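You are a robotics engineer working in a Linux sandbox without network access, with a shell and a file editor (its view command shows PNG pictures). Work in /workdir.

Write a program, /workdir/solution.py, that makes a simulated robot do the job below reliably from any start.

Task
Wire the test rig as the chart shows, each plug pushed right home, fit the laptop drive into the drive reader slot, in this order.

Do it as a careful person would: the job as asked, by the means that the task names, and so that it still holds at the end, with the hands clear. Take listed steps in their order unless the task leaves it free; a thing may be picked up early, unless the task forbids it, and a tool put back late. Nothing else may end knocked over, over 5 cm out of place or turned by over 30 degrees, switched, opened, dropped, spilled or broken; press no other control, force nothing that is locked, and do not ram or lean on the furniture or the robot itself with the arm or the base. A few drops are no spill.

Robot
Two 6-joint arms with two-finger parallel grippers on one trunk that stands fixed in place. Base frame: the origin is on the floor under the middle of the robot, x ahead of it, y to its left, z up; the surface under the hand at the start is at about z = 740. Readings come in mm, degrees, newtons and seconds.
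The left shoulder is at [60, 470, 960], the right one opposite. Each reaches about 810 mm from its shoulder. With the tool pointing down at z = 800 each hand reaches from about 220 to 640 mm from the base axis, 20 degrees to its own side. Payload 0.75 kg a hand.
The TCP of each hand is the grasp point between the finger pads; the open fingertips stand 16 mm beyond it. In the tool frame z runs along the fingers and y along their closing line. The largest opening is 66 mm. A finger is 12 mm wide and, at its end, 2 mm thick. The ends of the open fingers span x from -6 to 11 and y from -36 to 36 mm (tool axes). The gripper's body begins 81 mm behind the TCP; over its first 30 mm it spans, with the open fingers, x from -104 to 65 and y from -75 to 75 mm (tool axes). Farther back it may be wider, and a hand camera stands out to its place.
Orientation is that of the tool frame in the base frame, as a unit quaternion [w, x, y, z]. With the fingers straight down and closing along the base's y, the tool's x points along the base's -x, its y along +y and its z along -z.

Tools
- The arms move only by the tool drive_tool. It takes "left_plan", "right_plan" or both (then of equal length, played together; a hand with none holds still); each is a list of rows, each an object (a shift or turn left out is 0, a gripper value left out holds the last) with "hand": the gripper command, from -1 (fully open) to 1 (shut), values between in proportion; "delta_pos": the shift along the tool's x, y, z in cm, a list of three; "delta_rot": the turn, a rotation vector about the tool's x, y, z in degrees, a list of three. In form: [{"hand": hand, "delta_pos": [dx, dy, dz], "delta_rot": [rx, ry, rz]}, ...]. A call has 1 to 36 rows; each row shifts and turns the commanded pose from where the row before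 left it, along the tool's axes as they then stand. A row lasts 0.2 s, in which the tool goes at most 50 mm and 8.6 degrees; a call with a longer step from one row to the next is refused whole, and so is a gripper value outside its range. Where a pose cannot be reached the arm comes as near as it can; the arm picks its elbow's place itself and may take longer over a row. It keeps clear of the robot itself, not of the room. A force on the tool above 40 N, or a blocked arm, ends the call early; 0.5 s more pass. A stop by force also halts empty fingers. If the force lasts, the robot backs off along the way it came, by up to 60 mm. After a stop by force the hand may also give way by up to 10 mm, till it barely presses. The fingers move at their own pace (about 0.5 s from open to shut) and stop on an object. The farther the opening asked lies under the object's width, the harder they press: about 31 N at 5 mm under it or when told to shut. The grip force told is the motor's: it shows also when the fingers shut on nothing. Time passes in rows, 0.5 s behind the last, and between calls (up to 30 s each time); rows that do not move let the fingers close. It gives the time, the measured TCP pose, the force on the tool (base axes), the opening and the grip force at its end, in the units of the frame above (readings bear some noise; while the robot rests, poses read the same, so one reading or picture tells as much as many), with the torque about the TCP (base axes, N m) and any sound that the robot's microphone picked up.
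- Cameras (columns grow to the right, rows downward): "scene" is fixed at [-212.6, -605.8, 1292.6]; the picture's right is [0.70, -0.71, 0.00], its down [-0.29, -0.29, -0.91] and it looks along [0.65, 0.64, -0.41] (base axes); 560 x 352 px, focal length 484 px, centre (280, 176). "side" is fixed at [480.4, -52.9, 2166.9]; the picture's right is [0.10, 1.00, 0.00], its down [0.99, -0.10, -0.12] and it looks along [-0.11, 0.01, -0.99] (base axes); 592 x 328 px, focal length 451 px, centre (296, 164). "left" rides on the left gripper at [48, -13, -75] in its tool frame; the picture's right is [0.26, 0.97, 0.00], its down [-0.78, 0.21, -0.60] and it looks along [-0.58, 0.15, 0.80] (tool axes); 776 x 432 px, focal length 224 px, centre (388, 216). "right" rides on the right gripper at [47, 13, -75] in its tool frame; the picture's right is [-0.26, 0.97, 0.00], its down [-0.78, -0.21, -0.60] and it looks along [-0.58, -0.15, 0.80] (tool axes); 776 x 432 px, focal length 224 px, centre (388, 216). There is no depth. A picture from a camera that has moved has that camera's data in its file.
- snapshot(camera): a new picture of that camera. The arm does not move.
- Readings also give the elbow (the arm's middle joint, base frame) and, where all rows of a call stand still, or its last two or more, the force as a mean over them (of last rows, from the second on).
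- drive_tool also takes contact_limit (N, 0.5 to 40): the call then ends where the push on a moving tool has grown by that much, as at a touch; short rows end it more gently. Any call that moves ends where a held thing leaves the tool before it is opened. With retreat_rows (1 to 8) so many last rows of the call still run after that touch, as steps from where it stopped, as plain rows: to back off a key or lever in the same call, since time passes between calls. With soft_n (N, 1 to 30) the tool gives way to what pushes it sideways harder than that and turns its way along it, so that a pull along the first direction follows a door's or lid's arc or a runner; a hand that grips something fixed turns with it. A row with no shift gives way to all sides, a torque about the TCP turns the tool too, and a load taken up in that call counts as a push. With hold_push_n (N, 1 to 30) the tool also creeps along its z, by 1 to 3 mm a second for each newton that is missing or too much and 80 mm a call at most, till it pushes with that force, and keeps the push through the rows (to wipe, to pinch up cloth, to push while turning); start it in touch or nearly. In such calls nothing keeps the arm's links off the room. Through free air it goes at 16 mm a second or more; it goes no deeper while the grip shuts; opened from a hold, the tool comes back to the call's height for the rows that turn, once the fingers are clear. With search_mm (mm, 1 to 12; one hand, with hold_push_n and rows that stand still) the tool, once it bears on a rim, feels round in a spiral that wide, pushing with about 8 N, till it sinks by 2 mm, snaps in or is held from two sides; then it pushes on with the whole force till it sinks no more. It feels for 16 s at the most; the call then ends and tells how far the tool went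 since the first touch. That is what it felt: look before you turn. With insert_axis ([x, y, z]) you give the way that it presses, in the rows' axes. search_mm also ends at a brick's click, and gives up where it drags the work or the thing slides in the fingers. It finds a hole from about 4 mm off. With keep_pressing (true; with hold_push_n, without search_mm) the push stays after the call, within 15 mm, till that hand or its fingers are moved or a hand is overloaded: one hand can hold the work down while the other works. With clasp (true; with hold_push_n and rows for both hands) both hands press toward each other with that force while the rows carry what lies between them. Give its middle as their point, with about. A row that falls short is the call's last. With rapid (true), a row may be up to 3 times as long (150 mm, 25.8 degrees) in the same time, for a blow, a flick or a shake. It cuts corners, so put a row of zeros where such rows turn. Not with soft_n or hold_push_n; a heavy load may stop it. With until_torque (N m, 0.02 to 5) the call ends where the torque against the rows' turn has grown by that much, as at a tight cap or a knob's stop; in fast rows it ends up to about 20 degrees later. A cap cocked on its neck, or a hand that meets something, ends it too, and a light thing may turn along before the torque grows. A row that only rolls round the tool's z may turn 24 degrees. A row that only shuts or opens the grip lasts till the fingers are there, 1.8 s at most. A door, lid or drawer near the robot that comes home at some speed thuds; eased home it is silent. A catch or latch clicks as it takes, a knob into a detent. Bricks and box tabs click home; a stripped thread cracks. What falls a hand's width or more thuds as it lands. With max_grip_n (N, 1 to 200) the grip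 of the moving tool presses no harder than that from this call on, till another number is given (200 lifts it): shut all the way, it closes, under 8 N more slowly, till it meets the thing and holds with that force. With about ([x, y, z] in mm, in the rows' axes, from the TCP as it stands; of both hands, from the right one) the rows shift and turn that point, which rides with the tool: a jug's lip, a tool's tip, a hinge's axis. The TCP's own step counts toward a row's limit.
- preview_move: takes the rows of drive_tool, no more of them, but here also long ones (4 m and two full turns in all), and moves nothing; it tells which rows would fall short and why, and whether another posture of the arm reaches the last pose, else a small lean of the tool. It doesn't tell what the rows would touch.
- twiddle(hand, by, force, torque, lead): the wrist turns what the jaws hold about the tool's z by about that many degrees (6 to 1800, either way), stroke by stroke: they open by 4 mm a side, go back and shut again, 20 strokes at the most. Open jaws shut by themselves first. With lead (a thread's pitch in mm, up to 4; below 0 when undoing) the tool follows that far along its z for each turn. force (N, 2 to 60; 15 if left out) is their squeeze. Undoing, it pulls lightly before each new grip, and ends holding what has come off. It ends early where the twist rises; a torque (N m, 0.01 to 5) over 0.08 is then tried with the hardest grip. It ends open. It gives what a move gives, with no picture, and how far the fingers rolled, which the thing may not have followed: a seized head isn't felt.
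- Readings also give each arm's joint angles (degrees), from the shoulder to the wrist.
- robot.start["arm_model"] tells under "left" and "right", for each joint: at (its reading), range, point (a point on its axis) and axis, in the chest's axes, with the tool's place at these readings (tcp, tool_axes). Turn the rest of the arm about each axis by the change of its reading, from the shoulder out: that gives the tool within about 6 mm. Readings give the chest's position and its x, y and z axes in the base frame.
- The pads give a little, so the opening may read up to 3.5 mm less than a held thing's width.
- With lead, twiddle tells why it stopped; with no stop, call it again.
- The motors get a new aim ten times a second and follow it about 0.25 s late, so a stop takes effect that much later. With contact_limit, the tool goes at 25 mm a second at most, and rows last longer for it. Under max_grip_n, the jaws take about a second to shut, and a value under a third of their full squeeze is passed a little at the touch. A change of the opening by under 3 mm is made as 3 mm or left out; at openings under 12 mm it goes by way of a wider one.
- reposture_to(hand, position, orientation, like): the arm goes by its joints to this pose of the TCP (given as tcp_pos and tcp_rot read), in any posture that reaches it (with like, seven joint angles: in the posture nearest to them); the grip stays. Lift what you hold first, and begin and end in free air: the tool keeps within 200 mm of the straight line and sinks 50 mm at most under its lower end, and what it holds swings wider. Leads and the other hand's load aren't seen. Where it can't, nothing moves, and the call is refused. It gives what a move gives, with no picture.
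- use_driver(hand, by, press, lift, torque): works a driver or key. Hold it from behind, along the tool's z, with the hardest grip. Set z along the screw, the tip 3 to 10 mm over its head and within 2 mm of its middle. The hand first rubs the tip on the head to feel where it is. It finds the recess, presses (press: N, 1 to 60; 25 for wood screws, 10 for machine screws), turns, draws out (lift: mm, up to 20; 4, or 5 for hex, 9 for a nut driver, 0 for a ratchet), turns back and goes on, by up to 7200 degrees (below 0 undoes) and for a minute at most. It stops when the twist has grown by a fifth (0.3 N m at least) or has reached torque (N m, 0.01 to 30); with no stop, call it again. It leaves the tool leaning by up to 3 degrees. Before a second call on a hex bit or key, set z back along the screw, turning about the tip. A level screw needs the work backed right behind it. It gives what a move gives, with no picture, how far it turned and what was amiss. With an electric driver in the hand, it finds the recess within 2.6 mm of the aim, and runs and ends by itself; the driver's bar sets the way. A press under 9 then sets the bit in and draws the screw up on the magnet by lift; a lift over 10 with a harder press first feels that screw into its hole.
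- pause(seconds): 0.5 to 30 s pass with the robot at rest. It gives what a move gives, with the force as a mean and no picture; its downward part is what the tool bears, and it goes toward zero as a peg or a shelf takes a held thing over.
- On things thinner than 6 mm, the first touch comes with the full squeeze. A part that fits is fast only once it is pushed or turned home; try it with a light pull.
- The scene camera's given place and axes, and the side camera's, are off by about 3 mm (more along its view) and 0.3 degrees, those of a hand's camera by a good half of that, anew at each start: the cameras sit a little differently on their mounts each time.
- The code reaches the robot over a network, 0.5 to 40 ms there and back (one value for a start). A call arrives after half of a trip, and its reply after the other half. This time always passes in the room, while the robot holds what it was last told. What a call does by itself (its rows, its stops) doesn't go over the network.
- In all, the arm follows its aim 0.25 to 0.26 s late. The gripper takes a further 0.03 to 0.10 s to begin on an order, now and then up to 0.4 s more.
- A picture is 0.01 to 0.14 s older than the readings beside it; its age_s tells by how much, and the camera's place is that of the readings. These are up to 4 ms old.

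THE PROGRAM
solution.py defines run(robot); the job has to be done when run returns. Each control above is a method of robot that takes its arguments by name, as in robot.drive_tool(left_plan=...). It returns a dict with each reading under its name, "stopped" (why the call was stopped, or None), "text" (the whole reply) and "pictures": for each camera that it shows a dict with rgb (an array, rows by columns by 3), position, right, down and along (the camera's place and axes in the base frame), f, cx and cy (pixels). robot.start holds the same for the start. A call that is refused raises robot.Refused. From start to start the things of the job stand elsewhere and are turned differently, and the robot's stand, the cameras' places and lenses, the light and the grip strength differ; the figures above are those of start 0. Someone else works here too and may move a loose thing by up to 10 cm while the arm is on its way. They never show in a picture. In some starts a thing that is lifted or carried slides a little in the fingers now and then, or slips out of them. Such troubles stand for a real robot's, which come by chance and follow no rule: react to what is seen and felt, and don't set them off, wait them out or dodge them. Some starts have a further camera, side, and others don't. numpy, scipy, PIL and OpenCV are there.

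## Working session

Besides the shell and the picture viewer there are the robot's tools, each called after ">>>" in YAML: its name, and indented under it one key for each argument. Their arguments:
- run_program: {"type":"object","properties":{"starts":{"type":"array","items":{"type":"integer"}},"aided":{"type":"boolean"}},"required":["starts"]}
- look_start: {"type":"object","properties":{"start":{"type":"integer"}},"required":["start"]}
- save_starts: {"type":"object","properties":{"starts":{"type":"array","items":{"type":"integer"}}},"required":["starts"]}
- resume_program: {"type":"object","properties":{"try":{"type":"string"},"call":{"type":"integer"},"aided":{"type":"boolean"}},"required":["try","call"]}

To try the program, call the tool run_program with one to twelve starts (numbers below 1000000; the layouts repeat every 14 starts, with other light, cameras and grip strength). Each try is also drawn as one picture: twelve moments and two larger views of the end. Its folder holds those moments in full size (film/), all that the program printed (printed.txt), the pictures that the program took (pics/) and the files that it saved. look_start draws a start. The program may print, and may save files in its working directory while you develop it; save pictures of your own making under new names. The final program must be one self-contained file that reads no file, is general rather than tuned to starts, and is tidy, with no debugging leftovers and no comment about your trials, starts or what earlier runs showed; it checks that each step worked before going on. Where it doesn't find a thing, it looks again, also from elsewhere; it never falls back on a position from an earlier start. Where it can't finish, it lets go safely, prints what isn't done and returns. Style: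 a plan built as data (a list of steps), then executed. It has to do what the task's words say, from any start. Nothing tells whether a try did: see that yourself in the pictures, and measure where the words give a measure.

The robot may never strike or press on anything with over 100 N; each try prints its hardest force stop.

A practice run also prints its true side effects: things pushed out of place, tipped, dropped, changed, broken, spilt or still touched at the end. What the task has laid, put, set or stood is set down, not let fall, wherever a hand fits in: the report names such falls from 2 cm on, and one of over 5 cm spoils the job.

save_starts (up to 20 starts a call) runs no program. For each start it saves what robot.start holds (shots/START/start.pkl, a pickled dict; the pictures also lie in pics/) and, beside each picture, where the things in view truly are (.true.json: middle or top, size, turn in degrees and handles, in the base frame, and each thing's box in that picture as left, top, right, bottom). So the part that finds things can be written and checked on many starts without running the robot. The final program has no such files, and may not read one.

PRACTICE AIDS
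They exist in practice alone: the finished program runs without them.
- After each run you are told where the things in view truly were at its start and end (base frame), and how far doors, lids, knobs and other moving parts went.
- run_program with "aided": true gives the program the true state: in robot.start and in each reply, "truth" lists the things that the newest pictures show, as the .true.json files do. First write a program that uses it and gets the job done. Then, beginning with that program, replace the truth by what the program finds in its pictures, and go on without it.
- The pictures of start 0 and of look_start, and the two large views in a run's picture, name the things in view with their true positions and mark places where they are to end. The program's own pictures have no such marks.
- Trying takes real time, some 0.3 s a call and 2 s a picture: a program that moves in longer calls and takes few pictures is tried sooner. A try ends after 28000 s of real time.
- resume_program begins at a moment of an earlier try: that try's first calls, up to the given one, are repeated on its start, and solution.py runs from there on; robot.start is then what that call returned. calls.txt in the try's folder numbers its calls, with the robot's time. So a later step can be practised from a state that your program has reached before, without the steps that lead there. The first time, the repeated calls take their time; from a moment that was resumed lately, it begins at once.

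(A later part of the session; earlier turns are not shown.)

```bash
cd /workdir && sed -n 1,400p src/f_job.py
```

```text
# ------------------------------------------------------------------------------------------------ the job

CHART = {"black": [("monitor", "VIDEO"), ("test computer", "VIDEO")],
         "red": [("power unit", "19 V"), ("test computer", "DC IN")],
         "blue": [("test computer", "USB 3"), ("drive reader", "DATA")],
         "green": [("test computer", "LAN"), ("router", "LAN")]}
COLOUR = {name: colour for colour, names in CHART.items() for name in names}
TWIN = {name: twin for names in CHART.values() for name, twin in (names, names[::-1])}
HAND_BODY = np.array([point for xs, ys, zs in (((-15, 20), range(-75, 76, 10), (-81, -100)),
                                               ((35, 65), (-35, 0, 35), (-68, -110)),
                                               ((-104, -70), (-20, 20), (-106,)))
                      for point in itertools.product(xs, ys, zs)], float)
CARRY_Z = 65.0
DRIVE_HOLD = Pose(hand_axes(0, 90), [0, 0, 40])
PLUG_OFFSETS = [(0, 0, 0), (0, 0, 0), (0, 0, -1.4), (0, 0, 1.2), (0, 1, -0.7), (0, -1, -0.7)]
DRIVE_OFFSETS = [(0, 0, 0), (0, 0, 0), (-1.5, 0, 0), (1.5, 0, 0), (0, -2, 0), (0, 2, 0), (0, 0, 0)]
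PUSHES = [(6, 0, 0), (10, 0, 0), (14, 0, 0), (18, 0, 0),
          *((push, *rock) for push in (22, 25) for rock in ((0, 0), (3, 0), (-3, 0), (0, 3), (0, -3))), (30, 0, 0)]

Grasp = namedtuple("Grasp", "arm hold")
Tow = namedtuple("Tow", "arm tool width shift place")  # the lead is gripped where it has this width


@dataclass
class Held:
    """What a hand holds: a plug, or else the drive."""

    arm: Arm
    plug: Plug | None
    hold: Pose  # the tool in the thing's frame, as it was meant to grip
    pose: Pose  # the thing in the tool's frame, as it was last measured
    opening: float

    @property
    def now(self):
        return self.arm.tool @ self.pose


def socket_pose(name):
    return Pose(p=[0, SOCKETS[name].y, SOCKET_Z])


def plug_hold(plug, lean, depth):
    """The tool's pose in a plug's frame: the fingertips so far behind its front, and just off the bench."""
    axes = hand_axes(lean)
    middle, heel = axes @ [np.mean(TIP_X), 0, TIP_Z], axes @ [TIP_X[1], 0, TIP_Z]
    return Pose(axes, [-depth - middle[0], 0, 1.2 - plug.height / 2 - heel[2]])


def overview(y):
    return Pose(hand_axes(15), [-140, y, 190])


def trailing(pose, handle, shift):
    """Where a plug ends up when its cable is taken at a point and towed by this shift."""
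    length, front = norm(pose.p - handle), pose.p
    for point in np.linspace(handle, handle + shift, 8):
        front = point + length * unit(front - point)
    return Pose(turn(EZ * heading(front - handle - shift)), front)


def hazard(name, lying, wired):
    """How badly a loose plug is covered by the leads that hang from these sockets.

    A lead that is wired at both ends counts most: if it is caught and lifted, it pulls its own plugs out.
    """
    x, y, _ = PLUGS[COLOUR[name]].middle(lying)
    if TWIN[name] in wired:
        y = np.clip(y, SOCKETS[TWIN[name]].y - 160, SOCKETS[TWIN[name]].y + 160)
    total = 0.0
    for other in wired:
        closed = TWIN[other] in wired
        beneath = np.exp(-((y - SOCKETS[other].y) / 30) ** 2) * np.interp(x, [-140, -75, -50], [0.7, 1, 5])
        total += beneath * (1 + 3 * closed) + 4 * (closed and SOCKETS[other].y < y < SOCKETS[TWIN[other]].y)
    return total


class Job:
    """The robot at the rig, with what it knows of the plugs and the drive."""

    def __init__(self, robot):
        self.robot, self.fronts = robot, Fronts()
        self.left, self.right = Arm(robot, "left"), Arm(robot, "right")
        self.at_work = set()
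        self.loose = {colour: [] for colour in CHART}
        self.wired = set()
        self.attempts = Counter()
        self.missed = {}
        self.cost = 0  # dbg
        self.unsure = None
        self.reseated = set()
        self.bench = None
        self.drive = None
        self.fitted = False
        self.holding = None

    # ------------------------------------------------------------------------------------------ getting about

    def move(self, arm, *targets, **options):
        arm.go(*targets, **options)
        if arm.stopped:
            raise Trouble(arm.stopped)

    def look(self, arm, tag=""):
        arm.robot.tag = tag  # dbg
        return arm.look(self.fronts)

    def rise(self, arm, height):
        """The way up from where the tool is, a little away from the fronts."""
        tool = arm.tool
        return [tool.moved([-8, 0, height - tool.p[2]])] if tool.p[2] < height - 5 else []

    def travel(self, arm, target, **options):
        """Take an empty hand to a pose, over the top of everything, after the other has made room."""
        for other in self.at_work - {arm}:
            self.park(other)
        self.at_work.add(arm)
        height = 135.0 if min(arm.tool.p[1], target.p[1]) < -90 else 85.0
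        over = [target.moved(EZ * (height - target.p[2]))] if target.p[2] < height - 5 else []
        self.move(arm, *self.rise(arm, height), *over, target, **options)

    def park(self, arm):
        self.move(arm, *self.rise(arm, 140), Pose(hand_axes(35), [-130, arm.middle + arm.sign * 330, 230]))
        self.at_work.discard(arm)

    def nearest_arm(self, y):
        return self.left if y > self.left.middle else self.right

    def clearance(self, tool, opening):
        """How far the hand stays from the devices, the wired plugs and the drive."""
        fingers = np.linspace(FINGER[0][:2], FINGER[0][3:5], 12).reshape(-1, 3)
        fingers = np.vstack([fingers, *FINGER[1:]]) + EY * opening / 2
        points = tool(np.vstack([fingers, fingers * [1, -1, 1], HAND_BODY]))
        boxes = [(Pose(), (0, device.right, 0), (90, device.left, device.top)) for device in DEVICES.values()]
        boxes.append((Pose(), (42, DEVICES["monitor"].right - 5, 0), (90, DEVICES["monitor"].left + 5, 150)))
        for name in self.wired:
            half = PLUGS[COLOUR[name]].width / 2
            boxes.append((socket_pose(name), (-42, -half, -SOCKET_Z), (0, half, 6)))
        if self.drive:
            boxes.append((self.drive, -DRIVE_SIZE / 2 - 8, DRIVE_SIZE / 2 + 5))
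            boxes.append((self.drive, (-27, -48, -55), (27, 48, -26)))
        return min(np.maximum(low - frame.inv(points), frame.inv(points) - high).max(1).min()
                   for frame, low, high in boxes)

    def carry(self, *places, **options):
        """Take the held thing through these poses of its own."""
        held = self.holding
        held.arm.go(*(place @ held.pose.inv for place in places), **options)
        self.check_grip()
        if held.arm.stopped:
            raise Trouble(held.arm.stopped)

    def check_grip(self):
        if self.holding.arm.opening < self.holding.opening - 2:
            self.holding = None
            raise Trouble("it slipped out of the fingers")

    def release(self):
        """Open the fingers and take the hand up and back."""
        held, self.holding = self.holding, None
        held.arm.open_to(held.opening + (12 if held.plug else 24))
        ways = ([-8, 0, 25], [-20, 0, 55]) if held.plug else ([0, 0, 45], [-20, 0, 65])
        self.move(held.arm, *(held.arm.tool.moved(way) for way in ways))

    # ------------------------------------------------------------------------------------------------ looking

    def calibrate(self):
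        """Let each arm measure its camera against its fingers, and itself against the fronts."""
        for arm in (self.left, self.right):
            self.move(arm, Pose(hand_axes(72), [-110, arm.middle + arm.sign * 230, 330]), opening=66)
        for arm in (self.right, self.left):
            for lean in (64, 80, 56):
                if arm.find_fingers():
                    break
                self.move(arm, Pose(hand_axes(lean), arm.tool.p))
            for lean, y, z in ((50, 230, 130), (40, 160, 150), (50, 290, 150), (45, 200, 110)):
                self.travel(arm, Pose(hand_axes(lean), [-80, arm.middle + arm.sign * y, z]))
                if self.look(arm, "cal").located:
                    break
            else:
                raise Trouble("the devices' fronts were not found")
            self.travel(arm, Pose(hand_axes(35), [-80, arm.middle + arm.sign * 100, 90]))
            self.look(arm, "cal")

    def look_down(self, y, arm):
        """Look at the bench around this y and note the loose plugs there. Gives their poses."""
        arm = arm if arm.reaches(overview(y)) else self.nearest_arm(y)
        self.travel(arm, overview(y), opening=66)
        self.bench = view = self.look(arm, "down")
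        seen = []
        for colour, plug in PLUGS.items():
            sockets = [SOCKETS[name].y for name in CHART[colour]]
            low, high = max(y - 160, min(sockets) - 200), min(y + 160, max(sockets) + 260)
            wired = [view.project(plug.middle(socket_pose(name))) for name in self.wired.intersection(CHART[colour])]
            if len(wired) < 2 and low < high:
                fresh = [level(pose, plug.height / 2) for pose in plug.find(view) if low < pose.p[1] < high
                         and all(norm(view.project(plug.middle(pose)) - pixel) > 14 for pixel in wired)]
                stale = [old for old in self.loose[colour] if all(norm(old.p - new.p) > 25 for new in fresh)]
                self.loose[colour] = (fresh + sorted(stale, key=lambda old: -abs(old.p[1] - y)))[:2 - len(wired)]
                seen += fresh
        return seen

    def survey(self):
        """Look along the bench for all the plugs and the drive."""
        for y in (500, 400, 290, 170, 50, -70):
            self.look_down(y, self.nearest_arm(y))
        log("survey", {COLOUR[n] + str(SOCKETS[n].y): r1(p.p[:2], 0) + [round(heading(p.R[:, 0]))] for n, p in self.pairing().items()})  # dbg
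        self.seek_drive()

    def pairing(self):
        """For each open socket, where its plug lies; for one that has not been seen, where to look first."""
        pairs = {}
        for colour, names in CHART.items():
            names = [name for name in names if name not in self.wired]
            poses = self.loose[colour] + [socket_pose(name).moved([-100, 0, 0]) for name in names]
            pairs.update(zip(names, sorted(poses[:len(names)], key=lambda pose: -pose.p[1])))
        return pairs

    def relay_y(self, name, lying):
        """The y nearest to a plug from which the arm that serves its socket takes it with ease."""
        arm = self.nearest_arm(SOCKETS[name].y)
        past = min(60, abs(SOCKETS[name].y - arm.middle) + 20)
        return arm.middle + arm.sign * max(arm.sign * (lying.p[1] - arm.middle), past)

    def next_plug(self, begun):
        """The socket and plug to go on with: the one begun, or else so that few have to be fetched from under a lead."""
        pairs = self.pairing()
        if begun in pairs:
            return begun, pairs[begun]
        relays = {name: Pose(p=[-70, self.relay_y(name, lying), 0]) for name, lying in pairs.items()}

        @cache
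        def cost(name, wired):
            after, far = wired | {name}, abs(relays[name].p[1] - pairs[name].p[1]) > 100
            return (hazard(name, pairs[name], wired) + far * hazard(name, relays[name], wired)
                    + min((cost(other, after) for other in pairs if other not in after), default=0))

        name = min(pairs, key=lambda name: cost(name, frozenset(self.wired)) + 0.4 * self.attempts[name]
                   + 0.05 * (self.nearest_arm(SOCKETS[name].y) not in self.at_work))
        self.cost = hazard(name, pairs[name], self.wired), cost(name, frozenset(self.wired))  # dbg
        return name, pairs[name]

    def seek_plug(self, begun):
        """Look where the next plug should lie, then ever farther aside. Gives its socket and its pose."""
        for aside in (0, 20, -60, 70, -140, 140, -230, 230):
            name, lying = self.next_plug(begun)
            seen = self.look_down(np.clip(lying.p[1] + aside, -150, 560), self.nearest_arm(SOCKETS[name].y))
            name, lying = self.next_plug(begun)
            if lying in seen:
                return name, lying
        self.attempts[name] += 3
        raise Trouble(f"a {COLOUR[name]} plug was not found")

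    # ------------------------------------------------------------------------------------------ taking a plug

    def choose_grasp(self, name, lying, goal):
        """The arm and hold that reach the plug and its goal with the most room, or None."""
        plug, options = PLUGS[COLOUR[name]], []
        for arm, lean, depth in itertools.product((self.left, self.right), (25, 15, 35, 6), (13, 10, 17)):
            hold = plug_hold(plug, lean, depth)
            room = min(self.clearance(place @ hold, plug.width + 9) for place in (lying, goal))
            cost = abs(lean - 24) / 10 + abs(depth - 13) / 4 + 1.5 * max(3 - room, 0)
            if room > -1:
                options.append((cost - arm.sign * (goal.p[1] - arm.middle) / 1000, Grasp(arm, hold)))
        for bend, (cost, (arm, hold)) in itertools.product((48, 36), sorted(options, key=lambda option: option[0])):
            if all(arm.reaches((place @ hold).moved(EZ * up), least)
                   for place, least in ((lying, bend), (goal, 48)) for up in (0, 50)):
                log(" grasp", arm.side, "cost %.1f" % cost, r1(hold.p), round(np.degrees(np.arcsin(hold.R[0, 2]))), bend)  # dbg
                return Grasp(arm, hold)
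        return None

    def close_on(self, arm, target, least, most):
        """Lower the open fingers to a pose and shut them. Tells whether they hold something of a width in this range."""
        self.move(arm, target.moved(EZ * 3), pace=5)
        if arm.tool.p[2] > target.p[2] + 8:
            log(" landed", r1(arm.tool.minus(target)))  # dbg
            return False
        arm.settle(target.p, care=(0.4, 0.6, 1), within=0.7, tries=3)
        log(" down", r1(arm.tool.minus(target)), end="")  # dbg
        if arm.tool.p[2] > target.p[2] + 4.5:
            return False
        arm.open_to(0)
        log(" grip", arm.opening, end="")  # dbg
        return least < arm.opening < most

    def pick_plug(self, name, lying, arm, hold):
        """Grip a plug; the fingers come down shut and then spread, to push cables aside. Gives a view from above."""
        plug = PLUGS[COLOUR[name]]

        def grip_pose(seen):
            """The tool's pose for the plug, tilted as that is if there is room."""
            tools = plug.resting(seen) @ hold, level(seen, lying.p[2]) @ hold
            return max(tools, key=lambda tool: min(self.clearance(tool, plug.width + 9), 2))

        self.missed[name] = lying
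        self.travel(arm, (lying @ hold).moved([-5, 0, 50]), opening=plug.width + 25)
        above = self.look(arm, COLOUR[name] + " above")
        sight = max((plug.measure(above, lying, (3, 3, up, 3, 4 * up, 4)) for up in (0.5, 2.0)),
                    key=lambda sight: round(sight.quality, 1))
        log(" above", r1((lying.inv @ sight.pose).minus(Pose())), "%.2f" % sight.quality)  # dbg
        if sight.quality < 0.6:
            raise Trouble(f"a {COLOUR[name]} plug is not where it was")
        arm.open_to(0)
        self.move(arm, grip_pose(sight.pose).moved(EZ * (plug.height + 3)), pace=10)
        arm.open_to(plug.width + 13)
        sight = plug.measure(self.look(arm, COLOUR[name] + " near"), sight.pose, (2, 2, 0.5, 3, 2, 4))
        log(" near", r1((lying.inv @ sight.pose).minus(Pose())), "%.2f" % sight.quality)  # dbg
        if sight.quality < 0.5:
            raise Trouble(f"a {COLOUR[name]} plug has moved")
        if not self.close_on(arm, grip_pose(sight.pose), plug.width - 2.2, plug.width + 0.6):
            raise Trouble(f"something lay in the way beside a {COLOUR[name]} plug")
        del self.missed[name]
        self.loose[COLOUR[name]] = [pose for pose in self.loose[COLOUR[name]] if norm(pose.p - lying.p) > 10]
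        along, _, up, _, pitch, _ = (hold @ arm.tool.inv @ sight.pose).minus(Pose())
        self.holding = Held(arm, plug, hold, hold.inv @ Pose(turn(EY * pitch), [along, 0, up]), arm.opening)
        log()  # dbg
        return above

    def crowding(self, plug, others, place):
        """How bad a place on the bench is for taking a plug from."""
        around = place(lattice(range(-45, 12, 3), np.linspace(-1, 1, 15) * (plug.width / 2 + 12), [-2]))
        room = self.clearance(place @ plug_hold(plug, 20, 13), plug.width + 13)
        return (5 * self.bench.sample(others, self.bench.project(around)).mean() + max(6 - room, 0) / 6
                + (heading(place.R[:, 0]) / 130) ** 2 + max(abs(place.p[0] + 80) - 45, 0) / 30)

    def bare_places(self, plug, y, asides):
        """Places to lay a plug at this y or so far aside, the best first."""
        others = other_leads(self.bench, plug)
        places = [Pose(p=[x, y + aside, plug.height / 2]) for aside in asides for x in (-85, -70, -100, -55, -115)]
        return sorted(places, key=lambda place: self.crowding(plug, others, place) + abs(place.p[1] - y) / 80)

    def tows(self, name, lying):
        """The ways to tow a plug elsewhere, the best first."""
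        plug, view, options = PLUGS[COLOUR[name]], self.bench, []
        others, chance = other_leads(view, plug), np.random.default_rng(self.attempts[name])
        for handle, width in plug.handles(view, lying):
            beside = handle(lattice(range(-8, 9, 2), np.outer((-1, 1), width / 2 + np.arange(1, 8, 2)).flat, [-2]))
            grip_cost = (12 * view.sample(others, view.project(beside)).mean() + norm(handle.p - lying.p) / 300
                         + 0.2 * (width == plug.width) + 0.1 * self.attempts[name] * chance.random())
            for way, far in itertools.product(range(0, 360, 30), (30, 55)):
                shift = turn(EZ * way) @ EX * far
                place = lying.moved(shift) if width == plug.width else trailing(lying, handle.p, shift)
                pulled = width == plug.width or shift @ (lying.p - handle.p) < 0
                if pulled and norm(place.p - lying.p) > 20 and -165 < (handle.p + shift)[0] < -20:
                    cost = self.crowding(plug, others, place) + (far + abs(place.p[1] - SOCKETS[name].y)) / 500
                    options.append((grip_cost + cost, handle, width, shift, place))
        for _, handle, width, shift, place in sorted(options, key=lambda option: option[0]):
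            for way, lean in itertools.product((0, 180), (8, 22)):
                tool = handle @ Pose(turn(EZ * way)) @ plug_hold(plug, lean, 0)
                arm, ends = self.nearest_arm(handle.p[1]), (tool, tool.moved(shift))
                if abs(heading(-tool.R[:, 0])) < 100 and all(
                        self.clearance(end, width + 8) > 2 and arm.reaches(end, 36) for end in ends):
                    yield Tow(arm, tool, width, shift, place)
                    break

    def tow_clear(self, name, lying):
        """Take a crowded plug's lead wherever the fingers fit beside it, and tow the plug to a better spot."""
        plug, tows = PLUGS[COLOUR[name]], list(itertools.islice(self.tows(name, lying), 20))
        self.missed.pop(name, None)
        if not tows:
            raise Trouble(f"a {COLOUR[name]} plug lies out of reach")
        helpful = (tow for tow in tows if self.choose_grasp(name, tow.place, socket_pose(name)))
        arm, tool, width, shift, _ = next(helpful, tows[0])
        log(" tow", arm.side, r1(tool.p[:2]), width, round(heading(-tool.R[:, 0])), r1(shift), "to", r1(_.p[:2]), round(heading(_.R[:, 0])))  # dbg
        self.travel(arm, tool.moved(EZ * (plug.height + 5)), opening=0)
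        arm.open_to(width + 8)
        self.look(arm, "tow")
        arm.settle(tool.p + EZ * (plug.height + 5), care=(1, 1, 0.3))
        if self.close_on(arm, tool, 1.5, width + 3):
            self.move(arm, arm.tool.moved(shift + EZ), pace=8)
        arm.open_to(width + 8)
        self.move(arm, arm.tool.moved(EZ * 25), pace=8)
        log()  # dbg

    def draw_out(self, view):
        """If this view shows a cable across the gripped plug's nose or boot, slide the plug from under it."""
        held, plug = self.holding, self.holding.plug
        others, side = other_leads(view, plug), plug.width / 2 + 2

        def crossed(xs, ys, zs):
            pixels = view.project(held.now(lattice(xs, ys, zs)))
            return ((view.sample(others, pixels) > 0.5) & (view.on_plane(pixels, 2, 0.0)[:, 0] < 0)).sum() > 7

        def barred(distance):
            return crossed(np.arange(-4, plug.nose + distance + 6, 2), (-side, side), range(0, 25, 3))

        if barred(0):
            distances = (-30, -20)
        elif crossed(np.arange(-35, 0, 1.5) - plug.length, (-3, 0, 3), [0]):
            distances = [distance for distance in (40, 30, 20, 10) if not barred(distance)]
        else:
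            return
        for distance in distances:
            shift = level(held.now, 0).R @ [distance, 0, 3]
            tool, nose = held.arm.tool.moved(shift), held.now(EX * plug.nose) + shift
            if nose[0] < -12 and self.clearance(tool, plug.width) > 3 and held.arm.reaches(tool):
                log(" draw out", distance)  # dbg
                return self.carry(held.now.moved(shift), pace=8)

    def check_hold(self, tag):
```

```bash
cd /workdir && sed -n 401,760p src/f_job.py; cat src/y_dbg.txt; head -c 400 src/ink.txt
```

```text
        """Measure how the plug sits in the fingers. Tells whether that is as it was thought to."""
        self.check_grip()
        held, expected, view = self.holding, self.holding.now, self.look(self.holding.arm, tag)
        view.free &= cv2.dilate(other_leads(view, held.plug, PLUGS["black"]), np.ones((3, 3))) < 0.5
        measure = partial(held.plug.measure, view, spread=(3, 0.4, 2, 0.7, 8, 0.7), least_seen=0.4)
        sight = measure(expected)
        if sight.quality < 0.8:
            meant = held.arm.tool @ held.hold.inv
            slid = best_sight(measure, (swung(meant, held.hold(EZ * 10), EX * along, EY * pitch)
                                        for along in (0, 8, -8) for pitch in (0, -18, 15, -36)), 0.95)
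            log("  first %.2f wide %.2f" % (sight.quality, slid.quality), end="")  # dbg
            sight = slid if slid.quality > sight.quality + 0.12 else sight
        pose = sight.pose.moved(0.6 * unit(sight.pose.p - view.pose.p))
        change = pose.minus(expected)
        log("  hold %.2f" % sight.quality, r1((expected.inv @ pose).minus(Pose())), "" if view.located else "NL", end="")  # dbg
        if sight.quality > 0.6:
            held.pose = held.arm.tool.inv @ pose
        if not (sight.quality > 0.6 and norm(change[:3]) < 2 and norm(change[3:]) < 3): log(" SLID", end="")  # dbg
        return sight.quality > 0.6 and norm(change[:3]) < 2 and norm(change[3:]) < 3

    def bring_over(self, place):
        """Lift the held plug clear of the cables and take it over a place, with the hand as for a level plug."""
        held = self.holding
        self.carry(held.now.moved([-8, 0, CARRY_Z - held.now.p[2]]), level(place, CARRY_Z) @ held.hold @ held.pose)

    def lay_down(self, place):
        """Set the held plug down on the bench."""
        held = self.holding
        self.bring_over(place)
        self.carry(place.moved(EZ) @ held.hold @ held.pose, pace=12)
        self.release()

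    def relay(self, name, lying):
        """Lay a plug where an arm can take it on to its socket. Tells whether any arm could do so."""
        plug, y = PLUGS[COLOUR[name]], self.relay_y(name, lying)
        if not self.choose_grasp(name, lying, lying):
            return False
        self.look_down(y, self.nearest_arm(lying.p[1]))
        for place in self.bare_places(plug, y, -self.nearest_arm(y).sign * np.arange(0, 73, 12)):
            grasp = self.choose_grasp(name, lying, place)
            if grasp and self.choose_grasp(name, place, socket_pose(name)):
                log(" hand over", r1(place.p))  # dbg
                self.draw_out(self.pick_plug(name, lying, *grasp))
                self.lay_down(place)
                self.loose[COLOUR[name]].append(place)
                return True
        return False

    # ------------------------------------------------------------------------------------------------- wiring

    def line_up(self, aim):
        """Bring the held plug's nose to the socket's mouth. Tells whether the plug kept its seat in the fingers."""
        held = self.holding
        arm, plug, home = held.arm, held.plug, aim @ held.pose.inv
        pitch = turn_of((held.hold @ held.pose).R)[1]
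        if not -32 < pitch < 17 or self.clearance(home, plug.width) < -1 or not arm.reaches(home, 40):
            raise Trouble("a plug has slid too far in the fingers")
        self.carry(aim.moved([-40 - plug.nose, 0, 6]), aim.moved([-24 - plug.nose, 0, 2]))
        if not self.check_hold("pre"):
            return False
        for x in (-14, -9, -5, -2, 1.5):
            nose = held.pose(EX * plug.nose)
            arm.shift(aim([x, 0, 0.1 * max(-x - 5, 0)]) - arm.tool(nose), nose, (0.3, 1, 1), free=x < 0)
            if x == -9 and not self.check_hold("close"):
                return False
            if x == -2: log("\n  at", r1(aim.p[1:] - [round(aim.p[1] / 1e9), 38]), r1(arm.tool(nose) - aim.p), r1(turn_of((arm.tool @ held.pose).R)), end="")  # dbg
        log(" >", r1(arm.tool(nose) - aim.p), end="")  # dbg
        return True

    def push_home(self, aim):
        """Press the lined-up plug ever harder, rocking it if it binds. Tells whether it snapped home."""
        arm, plug = self.holding.arm, self.holding.plug
        nose, depths = self.holding.pose(EX * plug.nose), []
        for push in PUSHES:
            arm.press(np.array(push, float), nose)
            depths.append(arm.tool(nose)[0])
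            home = "snap" in str(arm.reply.get("heard")) and depths[-1] > plug.nose - 4
            log("", push[0], r1(arm.tool(nose) - aim.p), round(norm(arm.force)), arm.reply.get("heard") or "", "STOP" if arm.stopped else "", end="")  # dbg
            on_rim = push[0] >= 14 and depths[-1] < 4 and depths[-1] - depths[0] < 0.15 * push[0] - 1.5
            if home or on_rim or arm.stopped:
                break
        for force in (24, 0.1) if home else (0.1,):
            arm.press(EX * force, nose)
            log(" +", r1(arm.tool(nose)[0]), end="")  # dbg
        log()  # dbg
        self.check_grip()
        if not home:
            self.carry(aim.moved([-20 - plug.nose, 0, 0]), pace=4)
        return home

    def plug_in(self, name):
        """Put the held plug into this socket and let go of it."""
        for offset in PLUG_OFFSETS:
            aim = socket_pose(name).moved(offset)
            if not any(self.line_up(aim) for _ in range(5)):
                raise Trouble(f"a {COLOUR[name]} plug does not sit still in the fingers")
            self.unsure = name
            home, self.unsure = self.push_home(aim), None
            if home:
                self.wired.add(name)
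                return self.release()
        raise Trouble(f"a {COLOUR[name]} plug would not go in")

    def is_blocked(self, name, lying):
        """Whether a plug had better be moved before it is picked up: it was missed here, or lies under a lead."""
        if name in self.missed and norm(self.missed[name].p - lying.p) < 20:
            return True
        return self.attempts[name] < 3 and PLUGS[COLOUR[name]].is_covered(self.bench, lying)

    def wire_next(self):
        """Put one more plug into the socket that the chart names, unless one that slipped has got home after all."""
        name, self.unsure = self.unsure, None
        if name and self.plug_at(name):
            return self.wired.add(name)
        if len(self.wired) == len(COLOUR):
            return
        for _ in range(4):
            name, lying = self.seek_plug(name)
            log("==", COLOUR[name], SOCKETS[name].y, r1(lying.p[:2]), round(heading(lying.R[:, 0])), "t=%d" % self.robot.t, "hazard", r1(self.cost), "view", len(LOG["views"]) - 1)  # dbg
            self.attempts[name] += 1
            if self.is_blocked(name, lying):
                self.tow_clear(name, lying)
            elif grasp := self.choose_grasp(name, lying, socket_pose(name)):
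                self.draw_out(self.pick_plug(name, lying, *grasp))
                self.bring_over(socket_pose(name).moved(-EX * 65))
                return self.plug_in(name)
            elif not self.relay(name, lying):
                self.tow_clear(name, lying)
        raise Trouble(f"no arm gets a {COLOUR[name]} plug to its socket")

    def plug_at(self, name):
        """The pose of the plug in this socket, or None. Unless it is seen to be home, it is viewed from three sides."""
        plug, socket, sights = PLUGS[COLOUR[name]], socket_pose(name), []
        arm = self.nearest_arm(socket.p[1])
        guesses = [swung(socket, EX * plug.nose / 2, -EX * out, (0, pitch, yaw))
                   for out in (0, 7) for pitch, yaw in ((0, 0), (0, 12), (0, -12), (-12, 0))]
        for lean, x, aside in ((10, -45, 0), (0, -35, 25 * arm.sign), (15, -70, 50 * arm.sign)):
            self.travel(arm, Pose(hand_axes(lean), socket.p + [x, aside, 100]), opening=66)
            view = self.look(arm, "check " + COLOUR[name])
            view.free &= view.on_plane(np.moveaxis(np.indices(view.free.shape)[::-1], 0, 2), 0, 0.0)[..., 2] < 12
            measure = partial(plug.measure, view, spread=(3, 0.7, 0.7, 1, 2, 1.5))
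            sight = measure(socket)
            log("check", COLOUR[name], socket.p[1], r1(sight.pose.minus(socket)), "%.2f" % sight.quality, view.located)  # dbg
            if sight.quality > 0.5 and plug.misfit(sight.pose, socket) < 1:
                return sight.pose
            sights.append(best_sight(measure, guesses, 0.8))
            log(" wide", r1(sights[-1].pose.minus(socket)), "%.2f" % sights[-1].quality)  # dbg
        pose, quality = max(sights, key=lambda sight: sight.quality)
        return pose if quality > 0.55 else None

    def reseat(self, name, pose):
        """Draw out a plug that is not right home, and put it in again."""
        self.wired.discard(name)
        self.reseated.add(name)
        lying = level(pose, SOCKET_Z)
        log("== reseat", COLOUR[name], SOCKETS[name].y)  # dbg
        grasp = self.choose_grasp(name, lying, socket_pose(name))
        self.attempts[name] += 1
        if not grasp:
            raise Trouble(f"a loose {COLOUR[name]} plug is out of reach")
        self.pick_plug(name, lying, *grasp)
        self.carry(self.holding.now.moved(-EX * 25), pace=4)
        self.plug_in(name)

    def check_wiring(self):
        """Look at every socket, and mend what has come loose, until all plugs are home."""
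        for _ in range(4):
            poses = {name: self.plug_at(name) for name in sorted(COLOUR, key=lambda name: -SOCKETS[name].y)}
            self.wired = {name for name in poses if poses[name]}
            askew = [name for name in poses if poses[name] and
                     PLUGS[COLOUR[name]].misfit(poses[name], socket_pose(name)) > (1.8 if name in self.reseated else 1)]
            if len(self.wired) == len(COLOUR) and not askew:
                return
            for name in askew:
                self.reseat(name, poses[name])
            while len(self.wired) < len(COLOUR):
                self.wire_next()
        raise Trouble("plugs keep coming loose")

    # ---------------------------------------------------------------------------------------------- the drive

    def seek_drive(self):
        """Find the drive, standing in its holder."""
        for x, y, yaw in ((-150, -160, -15), (-160, -100, -35), (-140, -240, 0), (-120, -40, -50), (-190, -200, -10)):
            self.travel(self.right, Pose(hand_axes(15, yaw), [x, y, 200]), opening=66)
            sight = find_drive(self.look(self.right, "drive seek"), STANDING_Z, np.arange(-210, 40, 3.0),
                               np.arange(-340, -50, 3.0), range(-110, 61, 10))
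            if sight:
                self.drive = level(sight.pose, STANDING_Z)
                return
        raise Trouble("the drive was not found")

    def watch_slot(self):
        """Bring the left camera to where it sees the label of a drive in or over the slot."""
        places = [Pose(hand_axes(48, heading(SEATED.p - [-100, y, 0])), [-100, y, 150]) for y in range(100, 221, 20)]
        self.at_work.add(self.left)
        self.move(self.left, *self.rise(self.left, 140), next(filter(self.left.reaches, places), places[-1]), opening=66)

    def drive_in_slot(self):
        """The pose of the drive, if the left camera sees it upright in the slot."""
        view = self.look(self.left, "drive in slot")
        sight = best_sight(lambda guess: measure_drive(view, guess, (0.5, 3, 3, 3, 0.7, 0.7), lowest=-20),
                           (SEATED.moved(EZ * up) for up in (0, 8, 16)), 0.8)
        log(" in slot", r1(sight.pose.minus(SEATED)), "%.2f" % sight.quality, view.located)  # dbg
        return sight.pose if sight.quality > 0.7 else None

    def pick_drive(self):
        """Grip the drive by its top edge and lift it clear."""
        arm = self.right
        for place, spread in ((Pose(hand_axes(10, 45), [-45, 5, 100]), (3, 3, 0.5, 0.7, 0.7, 3)),
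                              (DRIVE_HOLD.moved(EZ * 45), (1.5, 1.5, 0.4, 0.5, 0.5, 1.5))):
            self.move(arm, self.drive @ place, opening=40)
            sight = measure_drive(self.look(arm, "drive above"), self.drive, spread, lowest=-15)
            log(" drive", r1((self.drive.inv @ sight.pose).minus(Pose())), "%.2f" % sight.quality)  # dbg
            if sight.quality < 0.55:
                raise Trouble("the drive is not where it was")
            self.drive = level(sight.pose, self.drive.p[2])
        self.move(arm, self.drive @ DRIVE_HOLD, pace=8)
        arm.settle((self.drive @ DRIVE_HOLD).p)
        arm.open_to(0)
        log(" grip", arm.opening)  # dbg
        if not -2.5 < arm.opening - DRIVE_SIZE[0] < 0.6:
            raise Trouble("the fingers did not close on the drive")
        _, along, up = (DRIVE_HOLD @ arm.tool.inv @ self.drive).p
        self.holding = Held(arm, None, DRIVE_HOLD, DRIVE_HOLD.inv @ Pose(p=[0, along, up]), arm.opening)
        self.carry(self.drive.moved(EZ * 35), pace=6)
        self.carry(level(self.drive, SEATED.p[2] + SLOT_DEPTH + 30))

    def check_drive_hold(self):
        """Measure the held drive with the left camera. Tells whether it sits in the fingers as it was thought to."""
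        self.check_grip()
        held, expected, view = self.holding, self.holding.now, self.look(self.left, "drive held")
        guesses = (swung(expected, held.pose.inv(EZ * 8), -EZ * down, EX * roll)
                   for down in (0, 10) for roll in (0, 12, -12, 25, -25))
        sight = best_sight(lambda guess: measure_drive(view, guess, (0.3, 4, 4, 5, 0.3, 0.3)), guesses, 0.8)
        log(" held", r1((expected.inv @ sight.pose).minus(Pose())), "%.2f" % sight.quality, view.located)  # dbg
        if sight.quality > 0.6:
            held.pose = held.arm.tool.inv @ sight.pose
        return norm(held.now(DRIVE_FOOT) - expected(DRIVE_FOOT)) < 1.5

    def lower_drive(self, rest):
        """Lower the held drive from just over a slot to its floor. Tells whether it got there."""
        arm, foot = self.holding.arm, self.holding.pose(DRIVE_FOOT)
        for z in (SLOT_DEPTH + 7, SLOT_DEPTH + 3, SLOT_DEPTH - 3, SLOT_DEPTH - 10, 2):
            arm.shift(rest(DRIVE_FOOT + EZ * z) - arm.tool(foot), foot, (1, 1, 0.3), free=z > SLOT_DEPTH)
            log("", r1(arm.tool(foot) - rest(DRIVE_FOOT)), end="")  # dbg
            if arm.stopped or z < SLOT_DEPTH and self.holding.now.p[2] > rest.p[2] + z + 7:
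                return False
        for force in (8, 16, 0.1):
            arm.press(-EZ * force, foot)
            log("", force, r1(arm.tool(foot) - rest(DRIVE_FOOT)), arm.reply.get("heard") or "", end="")  # dbg
        self.check_grip()
        return self.holding.now.p[2] < rest.p[2] + 6

    def insert_drive(self):
        """Put the held drive into the reader's slot and let go of it."""
        self.carry(SEATED.moved(EZ * (SLOT_DEPTH + 30)))
        self.check_drive_hold()
        for offset in DRIVE_OFFSETS:
            aim = SEATED.moved(offset)
            for _ in range(4):
                self.carry(aim.moved(EZ * (SLOT_DEPTH + 20)), aim.moved(EZ * (SLOT_DEPTH + 12)))
                if self.check_drive_hold():
                    break
            if self.lower_drive(aim):
                return self.release()
            self.carry(self.holding.now.moved(EZ * 25), pace=6)
        raise Trouble("the drive would not go into the slot")

    def fit_drive(self):
        """Take the drive from where it stands and push it down into the reader's slot, until it is seen seated."""
        for _ in range(4):
            self.watch_slot()
            self.drive = self.drive_in_slot()
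            self.fitted = bool(self.drive) and self.drive.p[2] < SEATED.p[2] + 2.5
            if self.fitted:
                return
            if not self.drive:
                self.seek_drive()
                self.watch_slot()
            self.pick_drive()
            self.insert_drive()
        raise Trouble("the drive does not stay seated")

    # ------------------------------------------------------------------------------------------- after trouble

    def put_back(self):
        """Set down what is held: a plug on the bench, the drive where it was taken from."""
        if self.holding.plug:
            asides = self.holding.arm.sign * np.array([0, 15, 30])
            return self.lay_down(self.bare_places(self.holding.plug, self.holding.now.p[1], asides)[0])
        height = SEATED.p[2] + SLOT_DEPTH + 30
        self.carry(self.holding.now.moved(EZ * (height - self.holding.now.p[2])), level(self.drive, height))
        self.carry(self.drive.moved(EZ * (SLOT_DEPTH + 14)))
        self.lower_drive(self.drive)
        self.release()

    def let_go(self):
        """Set down what is held, open the fingers and take the hands up."""
        if self.holding:
            with suppress(Trouble, self.robot.Refused):
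                self.put_back()
        self.holding = None
        for arm in self.at_work:
            with suppress(Trouble, self.robot.Refused):
                arm.open_to(max(arm.opening + 8, 20))
                arm.go(arm.tool.moved([-10, 0, max(100 - arm.tool.p[2], 30)]))

    def clear_hands(self):
        for arm in list(self.at_work):
            self.park(arm)

    def undone(self):
        wiring = [f"the {COLOUR[name]} lead in the {name[0]}'s {name[1]} socket" for name in COLOUR if name not in self.wired]
        return wiring + ["the drive in the reader's slot"] * (not self.fitted)


# ----------------------------------------------------------------------------------------------- the plan

Step = namedtuple("Step", "aim action tries vital")


def make_plan(job):
    """The steps of the job, in their order. What a step that is not vital leaves undone, a later one makes up for."""
    return [Step("the arms' calibration", job.calibrate, 2, True),
            Step("the survey of the bench", job.survey, 2, False),
            *(Step(f"plug {count + 1} of {len(COLOUR)}", job.wire_next, 4, False) for count in range(len(COLOUR))),
            Step("the check of the wiring", job.check_wiring, 5, True),
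            Step("the fitting of the drive", job.fit_drive, 4, True)]


def execute(job, plan):
    """Do the steps in turn, trying again after trouble, until a vital one fails."""
    for step in plan:
        for _ in range(step.tries):
            try:
                step.action()
                break
            except (Trouble, job.robot.Refused) as trouble:
                print(f"Trouble with {step.aim}: {trouble}")
                job.let_go()
        else:
            if step.vital:
                return print("Not done:", step.aim)


def run(robot):
    job = Job(robot)
    execute(job, make_plan(job))
    execute(job, [Step("the hands' retreat", job.clear_hands, 2, True)])
    for part in job.undone():
        print("Not done:", part)
    log("wired", len(job.wired), "t", robot.t)  # dbg
import pickle, time
LOG=dict(views=[],moves=[],notes=[],calls=[])
def r1(v,n=1): return np.round(v,n).tolist()
class Spy:
    def __init__(s,robot):
        s.r=robot; s.start=robot.start; s.Refused=robot.Refused; s.truth={}; s.calls=0; s.see(robot.start); s.tag=None; s.t=0
    def see(s,r):
        if r.get('truth'): s.last_truth=r['truth']
    def __getattr__(s,n):
        f=getattr(s.r,n)
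        def g(**kw):
            r=f(**kw); s.calls+=1; s.see(r); s.last=r; s.t=r.get('t',s.t); LOG['calls'].append((n,kw,{k:v for k,v in r.items() if k not in('pictures','truth')},s.tag)); return r
        return g
_snap=Arm.snapshot
def snapshot(self):
    v=_snap(self); p=self.robot.last['pictures'][self.side]
    d=dict(png=cv2.imencode('.png',p['rgb'])[1],f=p['f'],cx=p['cx'],cy=p['cy'],side=self.side,tag=self.robot.tag,call=self.robot.calls,q=self.q.copy(),opening=self.opening,prior=(v.pose.R,v.pose.p),truth=self.robot.last.get('truth'),state0=self.state.copy(),cover0=self.cover.copy(),given=p['position'],mount=(self.mount(self.state).R,self.mount(self.state).p),pose=(v.pose.R,v.pose.p),located=False)
    LOG['views'].append(d); v.log=d; return v
Arm.snapshot=snapshot
_look=Arm.look
def look(self,*a,**k):
    v=_look(self,*a,**k); v.log.update(pose=(v.pose.R,v.pose.p),located=v.located,state=self.state.copy(),doubt=v.doubt,tool=(self.tool.R,self.tool.p))
    if v.located: v.log.update(surprise=v.surprise,raw=(v.raw.R,v.raw.p),cover=v.cover,matches=len(v.matches))
    return v
Arm.look=look
def record(self,before,q,planned,ways): LOG['moves'].append(dict(side=self.side,before=before,want=q,planned=planned,ways=ways,got=self.q.copy(),stopped=self.stopped,call=self.robot.calls,tag=self.robot.tag))
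Arm.record=record
def dump(robot):
    LOG['start']={k:v for k,v in robot.start.items() if k!='pictures'}
    pickle.dump(LOG,open('log.pkl','wb'))
def say(v): print('  look',v.log['tag'],len(LOG['views'])-1,'doubt %.1f'%v.doubt,(len(v.matches),r1(v.surprise)) if v.located else 'NOT LOCATED')
def to_base(arm,p): return arm.rig(arm.state)(p)
_log=open('log.txt','w'); _print=print
def log(*a,**k): _print(*a,**k,file=_log,flush=True)
def print(*a): log('\n!!',*a,'call',LOG and len(LOG['calls']),'view',len(LOG['views'])); _print(*a)
_run=run
def run(robot):
    robot=Spy(robot)
    try: _run(robot)
    finally: dump(robot)
iVBORw0KGgoAAAANSUhEUgAAC7gAAAEYAQAAAADkAoZ0AAAUN0lEQVR42u2dwY7kOHKGKdBY9mFgHgwYY2BR3KNvNuDLHgrJeZR5BsOHPhSSKvShj/0I
/Sos1GH3DXxcNvowx1F7DuZiOaIjgpRSylJmKbMztzzV8c/mVkuVpUx9okLBYDAoBIvFYrFYLBaLxWKxWCwWi8VisVgsFovFYrFYLBaLxWKxWCwWi8Vi
sVgsFovFYrFYLBaL9VuRy0GYHJRXXdO53DcZdoiNkN620t9q2mRdgXuCV1RBReSeZc6RuAfrZdgA944hXUFZ9fBKErjLzv1bkvm/04S7+MjYr6Ik+gZe
hftWCNmJvnIPyF2xmbkS920ThZOdjjLcEfftjLtnRtdQFBZQ2
```

```bash
cd /workdir && cp -r src tmp/src_026 && cp solution.py tmp/solution_026.py && cat tmp/ed1.py && cat > tmp/edf.py <<'EOF'
exec(open('tmp/ed1.py').read())
import re
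A,B,C,D,E,F=('src/'+n for n in ('a_base.py','b_rig.py','c_arm.py','d_plug.py','e_drive.py','f_job.py'))
EOF
grep -n "self.look(\|def look\|check_hold(\|record\|\.look(" src/*.py; awk 'length>120 && !/# dbg/ {print FILENAME": "FNR": "length}' src/*.py; python -m pyflakes --version; python -m pylint --version; python -m flake8 --version
```

```text
import re
def sub(f,a,b,n=1):
    s=open(f).read(); assert s.count(a)>=1,(f,a); assert n!=1 or s.count(a)==1,(f,a,s.count(a)); open(f,'w').write(s.replace(a,b))
def between(f,a,b,new):
    s=open(f).read(); i=s.index(a); j=s.index(b,i); open(f,'w').write(s[:i]+new+s[j:])
src/c_arm.py:169:        self.record(before, q, planned, ways)
src/c_arm.py:171:    def record(self, *args):
src/c_arm.py:199:        self.record(before, before + moved[np.argmin(cost)], planned, ways)  # dbg
src/c_arm.py:261:    def look(self, fronts):
src/f_job.py:104:    def look(self, arm, tag=""):
src/f_job.py:106:        return arm.look(self.fronts)
src/f_job.py:178:                if self.look(arm, "cal").located:
src/f_job.py:183:            self.look(arm, "cal")
src/f_job.py:185:    def look_down(self, y, arm):
src/f_job.py:189:        self.bench = view = self.look(arm, "down")
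src/f_job.py:297:        above = self.look(arm, COLOUR[name] + " above")
src/f_job.py:306:        sight = plug.measure(self.look(arm, COLOUR[name] + " near"), sight.pose, (2, 2, 0.5, 3, 2, 4))
src/f_job.py:367:        self.look(arm, "tow")
src/f_job.py:400:    def check_hold(self, tag):
src/f_job.py:403:        held, expected, view = self.holding, self.holding.now, self.look(self.holding.arm, tag)
src/f_job.py:459:        if not self.check_hold("pre"):
src/f_job.py:464:            if x == -9 and not self.check_hold("close"):
src/f_job.py:539:            view = self.look(arm, "check " + COLOUR[name])
src/f_job.py:586:            sight = find_drive(self.look(self.right, "drive seek"), STANDING_Z, np.arange(-210, 40, 3.0),
src/f_job.py:601:        view = self.look(self.left, "drive in slot")
src/f_job.py:613:            sight = measure_drive(self.look(arm, "drive above"), self.drive, spread, lowest=-15)
src/f_job.py:632:        held, expected, view = self.holding, self.holding.now, self.look(self.left, "drive held")
src/d_plug.py: 53: 126
src/d_plug.py: 76: 125
src/d_plug.py: 87: 126
src/f_job.py: 226: 121
src/f_job.py: 273: 121
src/f_job.py: 597: 121
src/f_job.py: 714: 126
python3.13: No module named pyflakes
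python3.13: No module named pylint
python3.13: No module named flake8
```

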